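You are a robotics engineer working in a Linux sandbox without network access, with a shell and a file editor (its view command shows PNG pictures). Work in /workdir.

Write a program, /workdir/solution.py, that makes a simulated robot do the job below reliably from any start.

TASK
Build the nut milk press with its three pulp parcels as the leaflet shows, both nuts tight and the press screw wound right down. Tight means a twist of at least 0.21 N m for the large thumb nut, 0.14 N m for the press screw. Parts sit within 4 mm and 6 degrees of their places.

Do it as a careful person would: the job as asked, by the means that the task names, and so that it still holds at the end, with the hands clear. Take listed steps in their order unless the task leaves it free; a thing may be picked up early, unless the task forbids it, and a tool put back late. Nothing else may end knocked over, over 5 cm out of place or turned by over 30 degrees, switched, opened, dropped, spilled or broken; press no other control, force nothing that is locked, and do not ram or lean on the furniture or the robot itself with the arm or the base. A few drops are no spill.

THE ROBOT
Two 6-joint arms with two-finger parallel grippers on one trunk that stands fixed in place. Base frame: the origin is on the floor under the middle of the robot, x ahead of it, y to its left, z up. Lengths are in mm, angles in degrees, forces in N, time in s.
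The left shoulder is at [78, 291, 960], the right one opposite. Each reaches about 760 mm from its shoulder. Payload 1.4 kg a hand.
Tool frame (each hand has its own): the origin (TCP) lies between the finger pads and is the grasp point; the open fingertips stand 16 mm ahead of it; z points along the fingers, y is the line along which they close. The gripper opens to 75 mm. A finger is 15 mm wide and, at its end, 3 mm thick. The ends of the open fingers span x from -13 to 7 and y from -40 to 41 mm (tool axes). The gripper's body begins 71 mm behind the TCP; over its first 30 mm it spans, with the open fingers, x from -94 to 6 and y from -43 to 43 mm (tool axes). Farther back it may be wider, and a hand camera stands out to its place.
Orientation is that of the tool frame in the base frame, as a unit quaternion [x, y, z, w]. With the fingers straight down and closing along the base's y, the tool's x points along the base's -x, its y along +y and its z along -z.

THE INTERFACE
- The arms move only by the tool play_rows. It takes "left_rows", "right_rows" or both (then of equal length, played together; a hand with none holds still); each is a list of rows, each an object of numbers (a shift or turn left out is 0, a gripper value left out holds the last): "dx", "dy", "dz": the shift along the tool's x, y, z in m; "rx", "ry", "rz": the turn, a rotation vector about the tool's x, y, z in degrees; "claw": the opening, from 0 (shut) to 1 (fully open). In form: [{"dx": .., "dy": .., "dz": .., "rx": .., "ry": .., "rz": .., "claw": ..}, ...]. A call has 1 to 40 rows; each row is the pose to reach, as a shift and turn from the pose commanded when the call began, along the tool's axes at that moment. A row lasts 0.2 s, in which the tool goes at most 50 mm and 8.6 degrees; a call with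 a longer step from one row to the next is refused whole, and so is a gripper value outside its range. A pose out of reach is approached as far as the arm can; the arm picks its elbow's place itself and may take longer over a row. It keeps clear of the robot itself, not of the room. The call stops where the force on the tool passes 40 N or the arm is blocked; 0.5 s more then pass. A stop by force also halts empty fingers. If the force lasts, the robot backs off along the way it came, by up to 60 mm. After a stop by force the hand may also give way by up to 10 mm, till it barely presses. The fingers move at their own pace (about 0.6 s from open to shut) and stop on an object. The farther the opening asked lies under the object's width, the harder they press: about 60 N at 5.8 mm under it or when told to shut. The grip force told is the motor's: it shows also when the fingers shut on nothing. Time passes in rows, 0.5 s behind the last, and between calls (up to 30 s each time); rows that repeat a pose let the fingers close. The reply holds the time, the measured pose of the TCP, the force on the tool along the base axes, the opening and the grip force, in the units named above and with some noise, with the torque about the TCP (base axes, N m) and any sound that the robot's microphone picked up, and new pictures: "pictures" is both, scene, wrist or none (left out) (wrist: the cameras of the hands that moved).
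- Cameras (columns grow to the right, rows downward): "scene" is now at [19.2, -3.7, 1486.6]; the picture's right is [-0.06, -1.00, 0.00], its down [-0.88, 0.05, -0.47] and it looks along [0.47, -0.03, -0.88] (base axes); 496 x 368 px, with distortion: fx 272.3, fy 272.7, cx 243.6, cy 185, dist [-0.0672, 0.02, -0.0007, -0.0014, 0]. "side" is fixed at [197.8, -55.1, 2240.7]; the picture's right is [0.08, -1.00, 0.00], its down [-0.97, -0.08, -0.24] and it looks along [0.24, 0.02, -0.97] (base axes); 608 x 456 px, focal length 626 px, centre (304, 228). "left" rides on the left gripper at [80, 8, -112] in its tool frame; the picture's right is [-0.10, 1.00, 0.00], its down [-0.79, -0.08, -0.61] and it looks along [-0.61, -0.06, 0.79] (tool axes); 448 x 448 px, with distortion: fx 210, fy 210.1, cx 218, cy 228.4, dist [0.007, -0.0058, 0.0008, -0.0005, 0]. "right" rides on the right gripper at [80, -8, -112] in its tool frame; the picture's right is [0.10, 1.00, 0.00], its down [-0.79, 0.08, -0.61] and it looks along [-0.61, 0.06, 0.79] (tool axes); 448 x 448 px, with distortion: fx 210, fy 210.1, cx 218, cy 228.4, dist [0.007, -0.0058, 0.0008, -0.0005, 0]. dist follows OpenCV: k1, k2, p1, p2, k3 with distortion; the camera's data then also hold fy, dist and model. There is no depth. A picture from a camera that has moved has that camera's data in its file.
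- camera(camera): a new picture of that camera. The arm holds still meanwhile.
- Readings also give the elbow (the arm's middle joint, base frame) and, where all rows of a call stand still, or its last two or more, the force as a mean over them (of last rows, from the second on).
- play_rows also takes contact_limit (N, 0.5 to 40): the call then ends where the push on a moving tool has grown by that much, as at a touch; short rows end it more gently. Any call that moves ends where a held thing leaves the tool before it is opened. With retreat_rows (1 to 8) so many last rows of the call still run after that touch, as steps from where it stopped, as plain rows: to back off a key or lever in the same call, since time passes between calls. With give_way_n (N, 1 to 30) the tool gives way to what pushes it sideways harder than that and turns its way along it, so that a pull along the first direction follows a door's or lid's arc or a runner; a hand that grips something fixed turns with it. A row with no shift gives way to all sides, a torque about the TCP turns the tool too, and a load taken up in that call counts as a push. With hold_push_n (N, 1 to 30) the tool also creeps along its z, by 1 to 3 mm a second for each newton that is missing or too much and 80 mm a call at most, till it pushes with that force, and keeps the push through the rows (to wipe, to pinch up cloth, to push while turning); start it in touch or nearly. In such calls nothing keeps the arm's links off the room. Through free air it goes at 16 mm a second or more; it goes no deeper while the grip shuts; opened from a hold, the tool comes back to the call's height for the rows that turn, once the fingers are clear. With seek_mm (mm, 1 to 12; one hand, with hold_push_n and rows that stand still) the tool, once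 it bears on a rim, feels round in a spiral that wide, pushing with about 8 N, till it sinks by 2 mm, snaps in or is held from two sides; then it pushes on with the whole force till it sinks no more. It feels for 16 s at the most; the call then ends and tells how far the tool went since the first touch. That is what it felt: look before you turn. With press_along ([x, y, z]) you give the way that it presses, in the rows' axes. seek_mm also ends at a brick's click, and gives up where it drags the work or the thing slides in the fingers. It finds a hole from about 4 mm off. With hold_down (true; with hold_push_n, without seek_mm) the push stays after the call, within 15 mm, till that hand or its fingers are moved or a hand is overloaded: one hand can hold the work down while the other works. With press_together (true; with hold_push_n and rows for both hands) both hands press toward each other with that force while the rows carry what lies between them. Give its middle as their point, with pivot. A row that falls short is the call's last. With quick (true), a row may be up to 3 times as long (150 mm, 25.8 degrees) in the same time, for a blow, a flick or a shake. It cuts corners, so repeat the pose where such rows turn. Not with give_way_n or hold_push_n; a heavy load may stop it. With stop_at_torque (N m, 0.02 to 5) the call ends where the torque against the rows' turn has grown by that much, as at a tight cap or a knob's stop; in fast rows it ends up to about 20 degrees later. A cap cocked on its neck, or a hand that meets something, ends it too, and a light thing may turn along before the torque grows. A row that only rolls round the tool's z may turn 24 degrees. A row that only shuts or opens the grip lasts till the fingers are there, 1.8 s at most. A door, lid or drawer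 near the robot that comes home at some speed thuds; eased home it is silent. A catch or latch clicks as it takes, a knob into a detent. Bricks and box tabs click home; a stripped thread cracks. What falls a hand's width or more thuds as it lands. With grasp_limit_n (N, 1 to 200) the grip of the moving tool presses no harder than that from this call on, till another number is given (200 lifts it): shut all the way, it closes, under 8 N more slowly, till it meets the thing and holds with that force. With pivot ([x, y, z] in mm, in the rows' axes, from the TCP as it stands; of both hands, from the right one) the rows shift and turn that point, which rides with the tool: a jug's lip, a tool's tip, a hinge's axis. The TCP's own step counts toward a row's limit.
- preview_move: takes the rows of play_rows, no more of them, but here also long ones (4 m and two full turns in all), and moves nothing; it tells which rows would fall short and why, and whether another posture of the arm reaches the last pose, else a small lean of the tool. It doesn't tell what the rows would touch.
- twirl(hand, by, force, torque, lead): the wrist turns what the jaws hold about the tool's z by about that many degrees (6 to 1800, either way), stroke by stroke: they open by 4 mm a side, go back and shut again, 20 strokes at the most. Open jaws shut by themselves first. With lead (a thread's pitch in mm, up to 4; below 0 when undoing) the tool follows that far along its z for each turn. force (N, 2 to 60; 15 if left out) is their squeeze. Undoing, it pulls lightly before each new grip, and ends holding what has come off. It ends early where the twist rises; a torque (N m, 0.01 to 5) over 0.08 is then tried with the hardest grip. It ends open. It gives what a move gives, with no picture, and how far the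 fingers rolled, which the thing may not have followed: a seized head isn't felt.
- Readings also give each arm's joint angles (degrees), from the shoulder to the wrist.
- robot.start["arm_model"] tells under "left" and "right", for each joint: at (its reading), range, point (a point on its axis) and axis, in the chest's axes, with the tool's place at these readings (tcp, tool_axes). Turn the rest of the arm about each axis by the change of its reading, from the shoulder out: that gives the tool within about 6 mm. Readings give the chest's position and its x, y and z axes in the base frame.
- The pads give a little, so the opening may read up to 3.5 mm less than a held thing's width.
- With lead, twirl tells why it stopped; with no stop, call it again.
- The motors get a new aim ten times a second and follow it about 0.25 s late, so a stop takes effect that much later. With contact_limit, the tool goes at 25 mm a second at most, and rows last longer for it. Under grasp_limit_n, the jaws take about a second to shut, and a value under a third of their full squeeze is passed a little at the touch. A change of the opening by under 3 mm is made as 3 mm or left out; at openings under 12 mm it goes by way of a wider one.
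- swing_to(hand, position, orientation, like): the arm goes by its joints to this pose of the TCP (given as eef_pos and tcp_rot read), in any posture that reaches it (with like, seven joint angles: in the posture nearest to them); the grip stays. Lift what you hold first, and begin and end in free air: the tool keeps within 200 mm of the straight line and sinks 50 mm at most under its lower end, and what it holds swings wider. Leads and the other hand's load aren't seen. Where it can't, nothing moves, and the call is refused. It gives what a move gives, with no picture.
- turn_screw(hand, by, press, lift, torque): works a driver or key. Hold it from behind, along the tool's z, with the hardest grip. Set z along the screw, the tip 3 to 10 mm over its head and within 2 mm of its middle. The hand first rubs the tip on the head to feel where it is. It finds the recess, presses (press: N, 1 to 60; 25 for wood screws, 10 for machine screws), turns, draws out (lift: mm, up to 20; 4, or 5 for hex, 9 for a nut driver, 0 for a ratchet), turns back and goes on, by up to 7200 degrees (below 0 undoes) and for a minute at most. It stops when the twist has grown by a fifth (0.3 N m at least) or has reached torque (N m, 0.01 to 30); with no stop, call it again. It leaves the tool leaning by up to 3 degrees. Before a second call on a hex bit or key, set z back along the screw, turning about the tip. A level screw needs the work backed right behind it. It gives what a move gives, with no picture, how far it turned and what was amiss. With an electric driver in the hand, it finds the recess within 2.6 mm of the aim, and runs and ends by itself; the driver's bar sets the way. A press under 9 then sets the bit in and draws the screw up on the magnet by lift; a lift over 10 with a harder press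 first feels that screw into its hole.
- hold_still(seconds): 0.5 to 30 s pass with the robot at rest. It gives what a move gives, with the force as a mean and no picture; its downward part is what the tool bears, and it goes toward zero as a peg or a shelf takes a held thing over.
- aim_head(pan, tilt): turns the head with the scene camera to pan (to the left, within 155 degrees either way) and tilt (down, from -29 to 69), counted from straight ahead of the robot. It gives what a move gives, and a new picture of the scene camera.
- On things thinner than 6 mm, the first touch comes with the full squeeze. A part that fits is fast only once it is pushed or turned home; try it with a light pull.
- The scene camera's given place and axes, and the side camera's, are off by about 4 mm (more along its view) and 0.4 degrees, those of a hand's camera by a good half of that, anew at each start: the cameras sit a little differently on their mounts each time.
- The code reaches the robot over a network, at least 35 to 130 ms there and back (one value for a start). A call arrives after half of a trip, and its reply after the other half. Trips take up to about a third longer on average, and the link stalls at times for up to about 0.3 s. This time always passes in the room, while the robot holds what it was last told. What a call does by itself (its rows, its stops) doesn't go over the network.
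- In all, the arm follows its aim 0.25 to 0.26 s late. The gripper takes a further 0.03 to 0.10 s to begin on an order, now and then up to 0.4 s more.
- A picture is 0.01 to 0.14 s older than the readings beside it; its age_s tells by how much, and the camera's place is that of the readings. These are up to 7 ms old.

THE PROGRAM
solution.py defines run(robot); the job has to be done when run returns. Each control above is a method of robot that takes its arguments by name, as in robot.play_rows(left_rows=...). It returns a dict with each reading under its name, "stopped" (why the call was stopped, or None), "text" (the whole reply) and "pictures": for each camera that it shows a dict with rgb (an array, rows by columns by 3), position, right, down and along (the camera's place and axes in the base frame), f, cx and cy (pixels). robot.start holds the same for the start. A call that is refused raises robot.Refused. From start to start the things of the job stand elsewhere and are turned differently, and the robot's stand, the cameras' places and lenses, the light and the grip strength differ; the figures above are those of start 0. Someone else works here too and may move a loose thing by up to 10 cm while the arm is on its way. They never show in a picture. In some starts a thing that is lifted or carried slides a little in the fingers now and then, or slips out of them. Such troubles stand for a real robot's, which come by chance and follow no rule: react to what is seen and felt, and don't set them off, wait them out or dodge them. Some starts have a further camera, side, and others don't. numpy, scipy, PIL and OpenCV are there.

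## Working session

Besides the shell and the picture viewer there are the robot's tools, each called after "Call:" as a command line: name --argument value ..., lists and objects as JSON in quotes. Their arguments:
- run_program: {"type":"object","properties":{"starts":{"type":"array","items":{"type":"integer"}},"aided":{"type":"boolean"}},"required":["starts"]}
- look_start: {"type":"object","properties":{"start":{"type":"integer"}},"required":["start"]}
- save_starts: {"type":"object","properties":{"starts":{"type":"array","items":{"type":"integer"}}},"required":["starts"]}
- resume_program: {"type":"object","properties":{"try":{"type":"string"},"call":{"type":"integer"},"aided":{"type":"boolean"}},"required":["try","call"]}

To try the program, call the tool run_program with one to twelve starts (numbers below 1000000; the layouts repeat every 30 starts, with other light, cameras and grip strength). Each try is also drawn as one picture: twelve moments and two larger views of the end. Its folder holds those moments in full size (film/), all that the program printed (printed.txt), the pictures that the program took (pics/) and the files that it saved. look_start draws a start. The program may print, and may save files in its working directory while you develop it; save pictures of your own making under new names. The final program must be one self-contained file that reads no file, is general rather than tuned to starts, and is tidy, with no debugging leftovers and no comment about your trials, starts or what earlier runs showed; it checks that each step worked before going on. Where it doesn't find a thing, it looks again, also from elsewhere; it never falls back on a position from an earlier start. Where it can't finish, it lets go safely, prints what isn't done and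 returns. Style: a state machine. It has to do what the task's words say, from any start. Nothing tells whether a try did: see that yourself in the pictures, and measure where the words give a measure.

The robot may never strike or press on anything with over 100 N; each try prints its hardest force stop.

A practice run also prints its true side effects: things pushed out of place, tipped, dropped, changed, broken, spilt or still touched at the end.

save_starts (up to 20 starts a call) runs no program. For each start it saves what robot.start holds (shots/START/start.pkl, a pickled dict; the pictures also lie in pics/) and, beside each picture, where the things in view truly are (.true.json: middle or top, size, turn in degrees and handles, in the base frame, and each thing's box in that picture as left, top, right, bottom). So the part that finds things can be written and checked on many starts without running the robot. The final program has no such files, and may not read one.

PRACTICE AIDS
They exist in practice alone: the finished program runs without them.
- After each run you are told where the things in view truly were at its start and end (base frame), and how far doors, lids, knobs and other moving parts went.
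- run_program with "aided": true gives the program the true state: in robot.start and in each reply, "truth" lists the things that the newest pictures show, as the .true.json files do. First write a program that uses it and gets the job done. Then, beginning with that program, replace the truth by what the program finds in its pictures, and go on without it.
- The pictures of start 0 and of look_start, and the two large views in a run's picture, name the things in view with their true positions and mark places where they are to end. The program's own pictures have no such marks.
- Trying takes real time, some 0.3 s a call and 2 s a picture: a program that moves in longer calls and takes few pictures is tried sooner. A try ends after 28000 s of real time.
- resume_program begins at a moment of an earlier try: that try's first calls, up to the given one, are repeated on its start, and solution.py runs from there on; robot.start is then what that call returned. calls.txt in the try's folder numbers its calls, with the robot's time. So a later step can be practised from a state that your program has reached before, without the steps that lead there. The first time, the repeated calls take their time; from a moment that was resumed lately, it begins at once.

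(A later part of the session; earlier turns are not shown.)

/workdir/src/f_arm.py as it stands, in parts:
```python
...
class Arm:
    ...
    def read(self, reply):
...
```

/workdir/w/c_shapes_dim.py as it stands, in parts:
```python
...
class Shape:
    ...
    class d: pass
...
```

```bash
cd /workdir && cat dev/sim.py dev/sims.sh; cat src/f_arm.py src/g_plan.py
```

```text
"""Logistics without physics: python dev/sim.py START..."""
exec(open('/workdir/dev/load.py').read())
import os
class Fake(Job):
    def park(s, arm): arm.q=inverse(arm.root, arm.station(230, 75, 1030, 10))
    def travel(s, arm, T, opening=None):
        goal=arm.solve(T)
        if goal is None: raise Trouble('out of reach')
        s.park(s.right if arm is s.left else s.left); route(arm, Obstacles(s.world), goal, opening or arm.opening); arm.q=goal; arm.opening=opening or arm.opening
    def pick(s, arm, thing, grasp, start):
        thing.T=start; s.travel(arm, raised(start @ grasp.T, HOVER), grasp.opening); thing.T=inv(grasp.T); thing.arm=arm; arm.held=thing; arm.grasp=grasp; arm.opening=grasp.hold.width; s.count+=1
    def put(s, arm, target):
        t=arm.held; s.travel(arm, raised(target @ inv(t.T), HOVER)); t.T=target; t.arm=arm.held=None
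    def pull(s, steps, tolerated):
        print('    grip', list(t.kind for t in tolerated), choose_post_grip(s.world, s.left, steps[0][0], first_leg(steps))); s.park(s.left); s.count+=1
        if len(s.shots)==1:
            for _,T in steps: s.shots[0]=draw(s.world,T,s.shots[0])
        s.world.base.T=first_leg(steps)[-1]; s.shots.append(draw(s.world))
    def draw_in(s, thing, arm, hook, shift):
        _,_,_,poses,_=choose_drag(s.world, s.arms, thing); print('    DRAG', thing.kind, arm.name, 180-tilt_of(hook), shift); thing.T=poses[-1]; s.count+=1
    def fit(s):
        arm=s.left; t=arm.held; T=s.seat(); s.travel(arm, raised(T@inv(t.T), s.step.rise)); arm.q=arm.solve(raised(T@inv(t.T), min(HOVER,s.step.rise)))
        t.T=s.world.base.T@s.step.seat; t.arm=arm.held=None; t.fitted=True; s.done+=1; s.moves=0
        return s.fetch if s.done<17 and s.count<60 and s.done<int(os.environ.get('UPTO',17)) else None
    def run(s,state):
        while state and s.count<60:
            try: state=state()
            except Trouble as e: print('TROUBLE',e); pickle.dump([(t.kind,t.place,t.fitted) for t in s.world.things],open(f'/workdir/w/fail_{st}.pkl','wb')); traceback.print_exc(limit=-3,file=sys.stdout); break
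def draw(W,T=None,old=None,k=.28):
    im=np.full((int(800*k),int(1400*k),3),255,np.uint8); f=lambda p:np.int32(np.c_[(900-p[:,1])*k,(950-p[:,0])*k])
    if T is not None: return cv2.polylines(old,[f(W.base.shape.footprint(T))],True,(0,200,255))
    p=f(Chart.GRID[W.table.ravel()]); ok=(p>=0).all(1)&(p<im.shape[1::-1]).all(1); im[p[ok,1],p[ok,0]]=225
    for y in (300,-300): cv2.circle(im,tuple(f(np.array([[60,y]]))[0]),int(476*k),(150,150,255))
    for t in W.known:
        if not t.arm: cv2.polylines(im,[f(t.shape.footprint(t.T))],True,dict(screw=(255,0,0),holder=(0,160,0),base=(0,0,255)).get(t.kind,(0,0,0)))
    return im
if __name__=='__main__':
    ims=[]
    for st in map(int,sys.argv[1:]):
        class R: start=pickle.load(open(f'/workdir/shots/{st%30}/start.pkl','rb')); Refused=KeyError
        J=Fake(R); things,J.world.table,J.world.leaflet,J.world.near_edge,J.world.wall=pickle.load(open(f'/workdir/w/world_{st}.pkl','rb')); J.count=0
        for kind,T in things: J.world.add(kind,T,1)
        for kind,T in truth(st):
            if J.world.missing(kind) and J.world.vacant(kind,T): J.world.add(kind,T,1)
        if J.world.missing('holder'): J.world.add('holder',J.world.of_kind('screw')[0].T,1)
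        for a in J.arms: J.park(a)
        J.shots=[draw(J.world)]; t0=time.time(); print('=====',st,[k for k in LOOKS if J.world.missing(k)]); J.run(J.place_base); print('RESULT',st,'done',J.done,'actions',J.count,'time',round(time.time()-t0))
        for im in (J.shots[0],J.shots[min(1,len(J.shots)-1)],draw(J.world)): cv2.putText(im,str(st),(5,20),0,.6,(0,0,0)); ims.append(im)
    grid(ims,3,f'/workdir/w/sim{sys.argv[1]}.png')
cd /workdir; export OMP_NUM_THREADS=1 OPENBLAS_NUM_THREADS=1
(python dev/sim.py $1 > w/sim1.txt 2>&1 & python dev/sim.py $2 > w/sim2.txt 2>&1; wait); grep -h -E "RESULT|TROUBLE|Error" w/sim[12].txt


# ------------------------------------------------------------------ moving an arm

class Trouble(Exception):
    """A step didn't work; it may be tried again."""


class Arm:
    """Drives one arm by its joints, making up for their friction and for the errors of their readings."""
    # Errors: the arm's foot, the joints' zeros, their give under load, the tool, and what is left at the present pose.
    PRIOR = np.array([9, 9, 3, 0.5, 0.6, 0.7, 1, 1, 1, 2.8, 2.8, 2.8, 0.01, 0.1, 0.12, 0.3, 0.3, 0.3,
                      1.2, 1.2, 2, 0.4, 0.4, 0.4, 0.8, 0.8, 0.8, 0.25, 0.25, 0.25])
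    PULSE_GAIN = np.array([1.0, 1.2, 1.3, 0.7, 0.7, 0.6])

    def __init__(self, robot, world, name):
        self.robot, self.world, self.name = robot, world, name
        self.side = 1 if name == 'left' else -1
        self.root = np.array([60.0, 300.0 * self.side, 960.0])
        self.mount, self.calibrated = camera_mount(self.side), False
        self.errors, self.slots = np.zeros(len(self.PRIOR)), world.allot(self.PRIOR)
        self.errors[15:17] = 0.67
        self.both = [self]
        self.friction, self.sag = FRICTION.copy(), SAG.copy()
        self.threshold = np.tile(1.5 * FRICTION, (2, 1))
        self.held, self.grasp, self.q = None, None, np.zeros(6)
        self.read(robot.start)
        self.aim, self.last_seen_from = self.q.copy(), self.q.copy()

    def station(self, reach, heading, height, tilt=0.0, roll=0.0):
        """A tool pose given from the arm's foot; heading and roll count outward."""
        heading *= self.side
        return tool(np.r_[self.root[:2] + reach * rot('z', heading)[:2, 0], height], heading, tilt, roll * self.side)

    def read(self, reply):
        r = reply[self.name + '_joint angles']
        q = np.array([-self.side * r[0], r[1], r[3], r[4], self.side * (r[5] - 90), -self.side * r[6]])
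        J = np.radians(jacobian(self.root, q)[:3] * 1000)
        miss = reply[self.name + '_eef_pos'] - forward(self.root, q)[:3, 3]
        q += J.T @ np.linalg.solve(J @ J.T + 4 * np.eye(3), miss)
        self.q = np.clip(self.q, q - PLAY, q + PLAY)
        self.opening, self.squeeze = reply[self.name + '_opening'], reply[self.name + '_gripper_force']
        self.reply = reply

    # -- the true pose

    def true_pose(self, q, errors=None):
        e = self.errors if errors is None else errors
        T, points, axes = chain(self.root, q)
        centres = np.array([(points[1] + points[2]) / 2, (points[2] + points[3]) / 2, points[4], apply(T, np.array([-44, 0, -90.0]))])
        weights = np.array([0.0137, 0.0098, 0.0069, 0.0069]) * (np.arange(6)[:, None] < (2, 3, 5, 6))
        levers = weights @ centres - weights.sum(1)[:, None] * points
        load = levers[:, 0] * axes[:, 1] - levers[:, 1] * axes[:, 0]
        bent = forward(np.zeros(3), q + e[6:12] + e[12:18] * load)
        return shifted(twist(e[:6]) @ bent @ twist(e[18:24] + e[24:]), self.root)

    def camera_derivatives(self, q):
        back = inv(self.true_pose(q) @ self.mount)
        return np.array([untwist(back @ self.true_pose(q, self.errors + 0.01 * unit) @ self.mount) * 100
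                         for unit in np.eye(len(self.errors))]).T

    def age_errors(self, q):
        """What the error model left over at the last picture holds the less, the farther the arm has gone since."""
        keep = 0.9 * np.exp(-np.linalg.norm(q - self.last_seen_from) / 40)
        self.last_seen_from = q
        local, cov = slice(self.slots.stop - 6, self.slots.stop), self.world.cov
        self.errors[-6:] *= keep
        cov[local] *= keep
        cov[:, local] *= keep
        cov[local, local] += np.diag(self.PRIOR[-6:] ** 2 * (1 - keep ** 2))

    def doubt(self):
        """Allows for a tool that is farther off than the error model can explain."""
        local = slice(self.slots.stop - 6, self.slots.stop)
        self.world.cov[local, local] += np.diag(self.PRIOR[-6:] ** 2 * 12)

    @property
    def pose(self):
        return self.true_pose(self.q)

    def solve(self, T, margin=0.0, rounds=2):
        """The readings at which the tool truly is at T; None if it can't get there."""
        q = inverse(self.root, T)
        for share in (0.02, 0.05):
            if q is None:
                q = inverse(self.root, shifted(T, share * (self.root - T[:3, 3])))
        if not within_limits(q, -8):
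            return None
        for _ in range(rounds):
            q = inverse(self.root, T @ inv(self.true_pose(q)) @ forward(self.root, q))
            if q is None:
                return None
        return q if within_limits(q, margin) else None

    def reachable(self, T):
        """The pose T, drawn in a little if it lies just beyond the arm's reach."""
        inward = -rot('z', bearing(T[:3, 3] - self.root))[:, 0]
        return next((U for U in (shifted(T, inward * far) for far in range(0, 21, 4)) if self.solve(U) is not None), T)

    # -- rows

    def rows(self, aims, claw=None):
        back = inv(forward(self.root, self.aim))
        rows = []
        for aim in aims:
            step = untwist(back @ forward(self.root, aim)) * (0.001, 0.001, 0.001, 1, 1, 1)
            rows.append(dict(zip(('dx', 'dy', 'dz', 'rx', 'ry', 'rz'), step.tolist())))
            if claw is not None:
                rows[-1]['claw'] = float(np.clip(claw / 75, 0, 1))
        return rows

    def send(self, aims, claw=None, **options):
        """Gives the motors these aims, one for each row."""
        steps, last = [], self.aim
        for aim in np.clip(aims, JOINT_LOW - (1.5, 1.5, 8, 1.5, 1.5, 1.5), JOINT_HIGH + 1.1):
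            distance, angle = gap(forward(self.root, last), forward(self.root, aim))
            n = int(max(distance / 46, angle / 8)) + 1
            steps += [last + (aim - last) * (i + 1) / n for i in range(n)]
            last = aim
        for i in range(0, len(steps), 40):
            part = steps[i:i + 40]
            self.read(self.robot.play_rows(**{self.name + '_rows': self.rows(part, claw)}, **options))
            self.aim = part[-1]
            if self.reply['stopped'] or any('out of reach' in key for key in self.reply):
                self.aim, why = self.q.copy(), self.reply['stopped']
                if not why:
                    self.jump(self.q)
                raise Trouble(f'the {self.name} arm was stopped: {why or "out of reach"}')

    def jump(self, q):
        """Goes to q in free air by an absolute command, after which the motors' aim is known."""
        T = forward(self.root, q)
        self.read(self.robot.swing_to(hand=self.name, position=T[:3, 3].tolist(), orientation=quaternion(T[:3, :3]).tolist()))
        self.aim = q.copy()

    def push(self, force, q=None):
        """How much further the aims must lie for the tool to exert this force (N, room axes)."""
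        return jacobian(self.root, self.q if q is None else q)[:3].T @ force / STIFFNESS

    def balance(self, q):
        """The aims that hold the arm and its load at q without leaning on the friction."""
        return q + self.sag + (self.push((0, 0, PARTS[self.held.kind].weight), q) if self.held else 0)

    def lead(self, goals):
        """Aims that make the joints pass through the goals in spite of their friction, and each joint's last way."""
        at, aim, way, aims = self.q, self.aim, np.zeros(6), []
        for goal in goals:
            moves = np.abs(goal - at) > STILL + PLAY
            way = np.where(moves, np.sign(goal - at), way)
            aim = np.where(moves, self.balance(goal) + way * self.friction, aim)
            at = np.where(moves, goal, at)
            aims.append(aim)
        return aims, way

    def follow(self, goals, claw=None, free=False, **options):
        """Passes through the goals. Where it ends in free air, what it misses by refines friction and sag."""
        aims, way = self.lead(goals)
        travelled = np.abs(goals[-1] - goals[max(0, len(goals) - 6)]) > 1
        self.send(aims + aims[-1:], claw, **options)
        if free:
            miss = np.clip(goals[-1] - self.q, -0.8, 0.8) * travelled
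            self.sag += 0.12 * miss
            self.friction = np.clip(self.friction + 0.12 * miss * way, 0.5 * FRICTION, 1.7 * FRICTION)

    def relax(self, claw=None, rows=1, **options):
        """Puts every aim in the middle of its joint's friction, so that nothing creeps or presses."""
        self.send([self.balance(self.q)] * rows, claw, **options)

    def grip(self, opening, **options):
        """Moves the fingers alone and waits for them."""
        self.send([self.aim], opening, **options)
        for _ in range(4):
            before = self.opening
            self.send([self.aim])
            if abs(self.opening - before) < 0.5:
                break

    def pulse(self, change):
        """Moves joints by less than they slip when pulled steadily."""
        before, middle, way = self.q, self.balance(self.q), (change > 0).astype(int)
        moves = np.abs(change) > STILL
        size = moves * np.sign(change) * (self.threshold[way, range(6)] + np.abs(change) / self.PULSE_GAIN)
        self.send([middle + size, middle + moves * change])
        missing = np.clip((change - (self.q - before)) * np.sign(change), -0.5, 0.3) / self.PULSE_GAIN
        self.threshold[way, range(6)] += 0.6 * moves * missing
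        self.threshold = np.clip(self.threshold, FRICTION, 2.5 * FRICTION)

    def trim(self, T, tolerance):
        """Works the tool into the pose T by pulses."""
        goal, misses = self.solve(T), []
        for _ in range(4):
            misses.append(gap(self.pose, T)[0])
            if goal is None or gap(self.pose, T)[0] < tolerance:
                break
            self.pulse(goal - self.q)
        trace('     trim', np.array(misses), gap(self.pose, T)[0])

    def pace(self, corners, speed=1.0):
        """Rows along straight stretches of joint space, easing out at the end."""
        dense = [corners[0]]
        for a, b in zip(corners, corners[1:]):
            n = int(np.abs(b - a).max() / 4) + 1
            dense += [a + (b - a) * (i + 1) / n for i in range(n)]
        poses = [forward(self.root, q) for q in dense]
        times = np.cumsum([0] + [max(np.max(np.divide(gap(A, B), (40, 7))), 1e-6) / speed for A, B in zip(poses, poses[1:])])
        n = int(times[-1]) + 2
        share = np.r_[0.4, np.ones(n - 2), 0.5, 0.15]
        moments = np.cumsum(share) / share.sum() * times[-1]
        return list(np.array([np.interp(moments, times, column) for column in np.array(dense).T]).T)

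    def line(self, T, speed=0.4):
        """Rows along the straight line from the tool's pose to T."""
        start = self.pose
        n = int(np.max(np.divide(gap(start, T), (10, 3)))) + 1
        corners = [self.solve(between(start, T, (i + 1) / n)) for i in range(n)]
        if any(q is None for q in corners):
            raise Trouble(f'the {self.name} arm does not reach along a line')
        return self.pace([self.q] + corners, speed)

    # -- looking

    def view(self):
        """A new picture of the hand's camera."""
        view = View(self.robot.camera(camera=self.name)['pictures'][self.name])
        view.q, view.opening = self.q, self.opening
        return view

    def take_in(self, view):
        pieces = [piece - (0, 0, 1) for piece in finger_pieces(view.opening)] + [box_corners(box) + (0, 0, 4) for box in PALM]
        view.blank([apply(inv(self.mount), piece) for piece in pieces], 2)
        self.world.observe(view, self, view.q)
        return view

    def look(self):
        return self.take_in(self.view())

    def find_mount(self, views):
        """Finds the camera's place on the hand from the open fingers, which are the same in all these views."""
        view = views[0]
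        shared = view.smooth
        view.smooth = np.median([each.smooth for each in views], axis=0).astype(np.float32)
        prior, shift = np.diag([2.0, 2.0, 4, 0.15, 0.15, 0.15]) ** 2, np.zeros(6)
        for spread in (None, 2, 1.5, 1.2, 1, 0.8, 0.8):
            view.T = camera_mount(self.side) @ twist(shift)
            edges = Edges(view, finger_outline(view.opening), np.eye(4), masked=False)
            uv, moves, _ = edges.linearise(inv(view.T))
            if spread is None:
                shift = best_shift(view, uv, edges.normals, moves, prior)
            else:
                offsets, trust = edges.match(uv, spread)
                shift = np.linalg.solve(np.linalg.inv(prior) + moves.T @ (moves * trust[:, None]),
                                        moves.T @ (trust * (offsets + moves @ shift)))
        self.mount, self.calibrated, view.smooth = camera_mount(self.side) @ twist(shift), True, shared


# ------------------------------------------------------------------ keeping clear, and choosing grasps

class Hold:
    """A way to pinch a part: at (x, y), the jaws moving across the given directions, the tips down to low."""

    def __init__(self, x, y, directions, width, low, high, cost=0.0, final=True):
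        self.x, self.y, self.directions, self.width, self.low, self.high = x, y, directions, width, low, high
        self.cost, self.final = cost, final        # final: good enough for setting it on the press


class Part:
    def __init__(self, weight, squeeze, holds):
        self.weight, self.squeeze, self.holds = weight, squeeze, holds


def along(places, width, low, high):
    return [Hold(x, 0, [0], width, low, high, abs(x) / 2, abs(x) <= 40) for x in sorted({*places, *np.negative(places)})]


def around(width, low, high):
    return [Hold(0, 0, [0], width, low, high)]


PARTS = {
    'cup': Part(0.4, 20, around(55, 20, 36)),
    'sieve': Part(0.4, 20, around(57, 13, 24)),
    'pan': Part(1.5, 200, [Hold(0, -67, [90, 270], 20, 1, 11)]
                + [Hold(x, y, [90, 270], 2, 4, 17, 30, False) for x in (-69, 69) for y in (-30, 0, 30)]
                + [Hold(x, y, [0, 180], 2, 4, 17, 30, False) for x in (-40, 40) for y in (-47, 47)]),
    'short rack': Part(0.4, 200, along([0, 15, 22, 30, 50], 56, 2, 10)),
    'parcel': Part(0.6, 5, along([0, 10, 18, 25], 52, 2.5, 16)),
    'rack': Part(0.5, 200, along([0, 10, 20, 35, 60, 85], 56, 0.5, 8)),
    'board': Part(1.0, 200, along([0, 10, 20, 35, 60, 85], 56, 1, 11)),
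    'block': Part(0.2, 30, around(36, 7, 16)),
    'bar': Part(1.5, 200, along([0, 20, 40, 70], 34, 2, 14)),
    'collar': Part(0.2, 30, around(22, 1, 8)),
    'nut': Part(0.5, 30, around(30, 5.5, 15)),
    'screw': Part(0.5, 30, around(43, 39, 53)),
}
TILTS = (0, 8, -8, 15, -15, 22, -22, 30, -30, 38, 45, 50, 55)


class Grasp:
    """The tool's pose in a part's frame, leaning about the line along which the jaws close."""

    def __init__(self, hold, direction, tilt):
        self.hold, self.tilt = hold, tilt
        self.opening = min(72, hold.width + 22)
        self.cost = hold.cost + abs(tilt) / 3 + (tilt / 10) ** 2
        R = tool((0, 0, 0), direction, tilt)[:3, :3]
        pad = R @ (-1.5, 0, 16 - (hold.high - hold.low) / 2)
        lowest = min((R @ (x, 0, 16))[2] for x in FINGER[0, 1:3])
        self.T = pose(R, (hold.x - pad[0], hold.y - pad[1], hold.low - lowest))

    def as_held(self, thing):
        grasp = copy(self)
        grasp.T = inv(thing.T)
        return grasp


GRASPS = {kind: sorted((Grasp(hold, direction, tilt) for hold in part.holds for direction in hold.directions for tilt in TILTS),
                       key=lambda grasp: grasp.cost) for kind, part in PARTS.items()}


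def turns(kind, T):
    """The poses that look the same as T."""
    return [T @ flat(0, 0, 0, yaw) for yaw in np.arange(0, 360, SHAPES[kind].period or 15)]


def grid_in(box, step):
    axes = [np.linspace(low, high, int((high - low) / step) + 2) for low, high in box]
    points = np.array(np.meshgrid(*axes)).reshape(3, -1).T
    return points[((points == box[:, 0]) | (points == box[:, 1])).any(1)]


def finger_points():
    points = []
    for z in np.r_[16:-20:-3, -20:-68:-6]:
        x0, x1, thick = (np.interp(-z, -FINGER[:, 0], column) for column in FINGER[:, 1:].T)
        points += [(x, y, z) for x in np.linspace(x0, x1, int((x1 - x0) / 7) + 2) for y in np.linspace(0, thick, int(thick / 12) + 2)]
    return np.array(points)


# Room to keep beside and under the fingers, the hand and the axis of the arm.
TIGHT = (2, -1), (4, 3), (36, 34)
EASY = (2, -1), (12, 8), (36, 34)
NARROW = (4, 6), (4, 5), (36, 34)
ROOMY = (12, 14), (14, 14), (46, 46)


class Obstacles:
    """Height maps of the scene, widened by several margins."""
    CELL, CORNER, CELLS = 2.0, np.array([-300.0, -1000.0]), (700, 1050)
    FINGER = finger_points()
    CAMERA = grid_in(np.array([[-12, 12], [-12, 12], [-22, 2]], float), 11)
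    PALM = np.vstack([grid_in(PALM[0], 10), grid_in(np.array([[-10, 70], [-8, 8], [-130, -118]], float), 10)])

    def __init__(self, world, without=(), extra=()):
        self.wall = world.wall
        self.prisms = [(box_corners([(-300, 135), (-450, 450), (0,)])[:, :2], 895.0),
                       (box_corners([(-300, 1100), (self.wall, 1100), (0,)])[:, :2], 2000.0)]
        self.prisms += [(outline, TABLE + 330) for outline in world.leaflet]
        for shape, T in [(thing.shape, thing.T) for thing in world.known if not thing.arm and thing not in without] + list(extra):
            self.prisms += [(corners[:, :2], corners[:, 2].max()) for corners in shape.pieces(T)]
        self.prisms.sort(key=lambda prism: prism[1])
        self.maps = {}

    def heights(self, points, margin):
        if margin not in self.maps:
            heights = self.maps[margin] = np.full(self.CELLS, TABLE, np.float32)
            for outline, top in self.prisms:
                hull = cv2.convexHull(np.round((outline - self.CORNER)[:, ::-1] / self.CELL * 16).astype(np.int32))
                cv2.fillConvexPoly(heights, hull, float(top), shift=4)
                cv2.polylines(heights, [hull], True, float(top), max(1, int(2 * margin / self.CELL)), shift=4)
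        i = np.clip(np.round((points[:, :2] - self.CORNER) / self.CELL), 0, np.subtract(self.CELLS, 1)).astype(int)
        return self.maps[margin][i[:, 0], i[:, 1]]

    def above(self, points, margin, clearance):
        return (points[:, 2] >= self.heights(points, margin) + clearance).all()

    def allow(self, arm, q, opening, margins=TIGHT, load=None, T=None):
        """Whether fingers, hand, forearm and load are clear at q."""
        T = arm.true_pose(q) if T is None else T
        half = self.FINGER + (0, opening / 2, 0)
        if not self.above(apply(T, np.vstack([half, half * (1, -1, 1)])), *margins[0]):
            return False
        if not self.above(apply(T, np.vstack([self.PALM, apply(arm.mount, self.CAMERA)])), *margins[1]):
            return False
        if load and not self.above(apply(T @ load.T, load.shape.surface), *margins[0]):
            return False
        _, points, axes = chain(arm.root, q)
        balls = [points[2] + (points[3] - points[2]) * share for share in np.linspace(0, 1, 8)]
        balls += [points[4], points[4] - 58 * axes[4], apply(T, np.array([-44, 0, -128.0]))]
        return points[3:, 1].max() < self.wall - 95 and self.above(np.array(balls), *margins[2])


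def strain(q):
    """A cost that grows near the joints' limits."""
    return np.sum(np.maximum(0, (5, 5, 20, 8, 12, 16) - room_of(q)) ** 2) / 20 + abs(q[5]) / 30 + abs(q[4]) / 10


def best_pose(arm, obstacles, grasp, places, rise, snug=False):
    """The cost and the best of these poses of a part at which the arm can hold it so and lift it straight up."""
    found = []
    for T in places:
        q = inverse(arm.root, T @ grasp.T)
        if within_limits(q, -3):
            found.append((strain(q), T))
    opening, best = grasp.hold.width + 10 if snug else grasp.opening, None
    for _, T in sorted(found, key=lambda each: each[0]):
        q, high = (arm.solve(raised(T @ grasp.T, height), 1.5, rounds=1) for height in (0, rise))
        if q is not None and high is not None:
            cost = max(strain(q), strain(high) / 2)
            if obstacles.allow(arm, q, opening, EASY, T=T @ grasp.T):
                return cost, T
            if not best and obstacles.allow(arm, q, opening, T=T @ grasp.T):
                best = cost + 25, T
    return best


def route(arm, obstacles, goal, opening):
    """Corners in joint space that lead to the goal: up from both ends, swung and drawn in as far as needed, and across."""
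    tucked = inverse(arm.root, tool(arm.root + (290, 0, 85), 0, 12))

    def passable(a, b):
        n = int(np.max(np.abs(b - a) / (2, 2, 3, 5, 6, 8))) + 1
        return all(obstacles.allow(arm, a + (b - a) * i / n, opening, margins, arm.held) for i in range(n + 1))

    def exits(q):
        climb, found = [q], []
        while len(climb) < 13 and (top := arm.solve(raised(arm.true_pose(q), 20 * len(climb)), rounds=1)) is not None:
            climb.append(top)
        for n in sorted({*range(0, len(climb), 2), len(climb) - 1}):
            for swing in swings:
                path = climb[:n + 1] + [climb[n] + (swing, 0, 0, 0, 0, 0)]
                inner = last = climb[n]
                for share in (0, 0.3, 0.6, 1):
                    last, inner = inner, path[-1] + share * (tucked - path[-1]) * (0, 1, 1, 1, 1, 0)
                    if not passable(last, inner):
                        break
                    found.append((20 * n + 300 * share + 10 * abs(swing), path + [inner]))
        return found

    for margins, swings in ((ROOMY, [0]), (ROOMY, [-12, 0, 12]), (NARROW, [-12, 0, 12])):
        if passable(arm.q, goal):
            return [arm.q, goal]
        outs, backs = exits(arm.q), exits(goal)
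        for _, out, back in sorted(((a + b, out, back) for a, out in outs for b, back in backs), key=lambda pair: pair[0]):
            if passable(out[-1], back[-1]):
                return out + back[::-1]
    raise Trouble(f'no way for the {arm.name} arm')


def options(arm, obstacles, grasps, places, rise, snug=False, most=None):
    """The cheapest of these grasps with which the arm holds a part at one of the places, as {grasp: (cost, place)}."""
    found = {}
    if min(np.linalg.norm(T[:2, 3] - arm.root[:2]) for T in places) < 790:
        for grasp in grasps:
            best = best_pose(arm, obstacles, grasp, places, rise, snug)
            if best:
                found[grasp] = (grasp.cost + best[0], best[1])
                if len(found) == most:
                    break
    return dict(sorted(found.items(), key=lambda item: item[1][0]))


def covered(outlines):
    """The cells of the chart that lie within these convex outlines."""
    mask = np.zeros(Chart.CELLS, np.uint8)
    for outline in outlines:
        cv2.fillConvexPoly(mask, np.int32((outline - Chart.CORNER)[:, ::-1] / Chart.CELL * 16), 1, shift=4)
    return mask > 0


def distances(free):
    return cv2.distanceTransform(np.uint8(free), cv2.DIST_L2, 5) * Chart.CELL


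class Floor:
    """How far each spot of the table is from the nearest thing, kept outline or edge."""

    def __init__(self, world, without=(), kept=()):
        outlines = [thing.shape.footprint(thing.T) for thing in world.things if not thing.arm and thing not in without]
        self.room = distances(np.pad(world.table & ~covered(outlines + list(kept)), 1))[1:-1, 1:-1]

    def spots(self, kind):
        """Free places for a part, and the least and the mean room round each."""
        shape = SHAPES[kind]
        xy = np.mgrid[200:760:14, -420:860:14].reshape(2, -1).T
        xy = xy[self.room[Chart.cell(xy)] > shape.size[:2].min() / 2 + 14]
        places = np.array([flat(x, y, TABLE, yaw) for x, y in xy for yaw in range(0, int(shape.period) or 1, 15)]).reshape(-1, 4, 4)
        outline = shape.outline
        points = np.einsum('nij,kj->nki', places[:, :2, :2], np.c_[outline.real, outline.imag]) + places[:, None, :2, 3]
        room = self.room[Chart.cell(points.reshape(-1, 2))].reshape(len(places), len(outline))
        free = room.min(1) > 17
        return places[free], room[free].min(1), room[free].mean(1)
```

```bash
cd /workdir && cat > dev/lint.py <<'EOF'
"""Undefined globals, unknown self.attributes, unused definitions."""
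import ast,sys,glob,builtins,re,symtable
src=open(sys.argv[1]).read() if len(sys.argv)>1 else ''.join(open(f).read() for f in sorted(glob.glob('/workdir/src/*.py')))
tree=ast.parse(src); top=symtable.symtable(src,'x','exec')
defined={s.get_name() for s in top.get_symbols() if s.is_assigned() or s.is_imported() or s.is_namespace()}
def walk(t):
    for s in t.get_symbols():
        if s.is_global() and s.is_referenced() and s.get_name() not in defined and not hasattr(builtins,s.get_name()): print('undefined',s.get_name(),'in',t.get_name())
        if t.get_type()=='function' or str(t.get_type()).endswith('function'):
            if s.is_local() and not s.is_referenced() and s.get_name() not in ('_','self') and not any(s.get_name() in [x.get_name() for x in c.get_symbols()] for c in t.get_children()): print('unused local',s.get_name(),'in',t.get_name())
    for c in t.get_children(): walk(c)
walk(top)
attrs={n.attr for n in ast.walk(tree) if isinstance(n,ast.Attribute) and isinstance(n.ctx,ast.Store)}|{n.name for n in ast.walk(tree) if isinstance(n,(ast.FunctionDef,ast.ClassDef))}|{t.id for c in ast.walk(tree) if isinstance(c,ast.ClassDef) for a in c.body if isinstance(a,ast.Assign) for t in ast.walk(a) if isinstance(t,ast.Name)}
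for n in ast.walk(tree):
    if isinstance(n,ast.Attribute):
        owner=ast.unparse(n.value)
        if owner.split('.')[-1] in ('self','arm','world','thing','step','grasp','left','right','site','view','base','hold','obstacles','shape') and n.attr not in attrs: print('unknown',owner,n.attr,n.lineno)
names=[n.id for n in ast.walk(tree) if isinstance(n,ast.Name) and isinstance(n.ctx,ast.Load)]+[n.attr for n in ast.walk(tree) if isinstance(n,ast.Attribute) and isinstance(n.ctx,ast.Load)]
print('unused:',sorted(d for d in defined|attrs if d not in names and not d.startswith('__')))
EOF
python dev/lint.py | grep -v "undefined trace"; time bash dev/sims.sh "45 48 33" "50 55 57"
```

```text
unused local first in rounded
unused local second in rounded
unused local .0 in genexpr
unused local T in pieces
unused local rim in pieces
unused local x in pieces
unused local y in pieces
unused local outer in pieces
unused local opening in finger_pieces
unused local side in finger_pieces
unused local .0 in genexpr
unused local turn in lines
unused local kind in of_kind
unused local .0 in genexpr
unused local .0 in genexpr
unused local .0 in genexpr
unused local .0 in genexpr
unused local .0 in genexpr
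unused local arm in edges
unused local back in camera_derivatives
unused local .0 in genexpr
unused local .0 in genexpr
unused local .0 in genexpr
unused local speed in pace
unused local moments in pace
unused local .0 in genexpr
unused local width in along
unused local low in along
unused local high in along
unused local .0 in genexpr
unused local .0 in genexpr
unused local T in turns
unused local step in grid_in
unused local thick in finger_points
unused local .0 in genexpr
unused local without in __init__
unused local .0 in genexpr
unused local .0 in genexpr
unused local .0 in genexpr
unused local .0 in genexpr
unused local without in __init__
unused local .0 in genexpr
unused local depth in land
unused local draw in land
unused local height in land
unused local down in land
unused local inward in land
unused local sink in turn
unused local .0 in genexpr
unused local back in standoff
unused local .0 in genexpr
unused local tilt in tug
unused local force in tug
unused local .0 in genexpr
unused local force in draw_in
unused local .0 in genexpr
unused local .0 in genexpr
unused local .0 in genexpr
unused local .0 in genexpr
unused local tolerated in clear_part
unused local post in choose_post_grip
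unused local .0 in genexpr
unused local top in hook_points
unused local x in hook_points
unused local .0 in genexpr
unused local .0 in genexpr
unused local kind in loose
unused local margin in place_base
unused local .0 in genexpr
unused local .0 in genexpr
unused local .0 in genexpr
unused local arm in choose_grasp
unused local .0 in genexpr
unused local .0 in genexpr
unused local tall in sits
unused local .0 in genexpr
unused local .0 in genexpr
unused local .0 in genexpr
unknown step tolist 993
unused: ['Job', 'wake']
TROUBLE no grasp for setting the screw in
RESULT 45 done 16 actions 39 time 73
TROUBLE no grasp for setting the screw in
RESULT 48 done 16 actions 30 time 32
RESULT 33 done 17 actions 36 time 29
RESULT 50 done 17 actions 33 time 46
TROUBLE no grasp for setting the screw in
RESULT 55 done 16 actions 32 time 45
RESULT 57 done 17 actions 36 time 40
real	2m14.101s
user	4m7.382s
sys	0m3.487s
```

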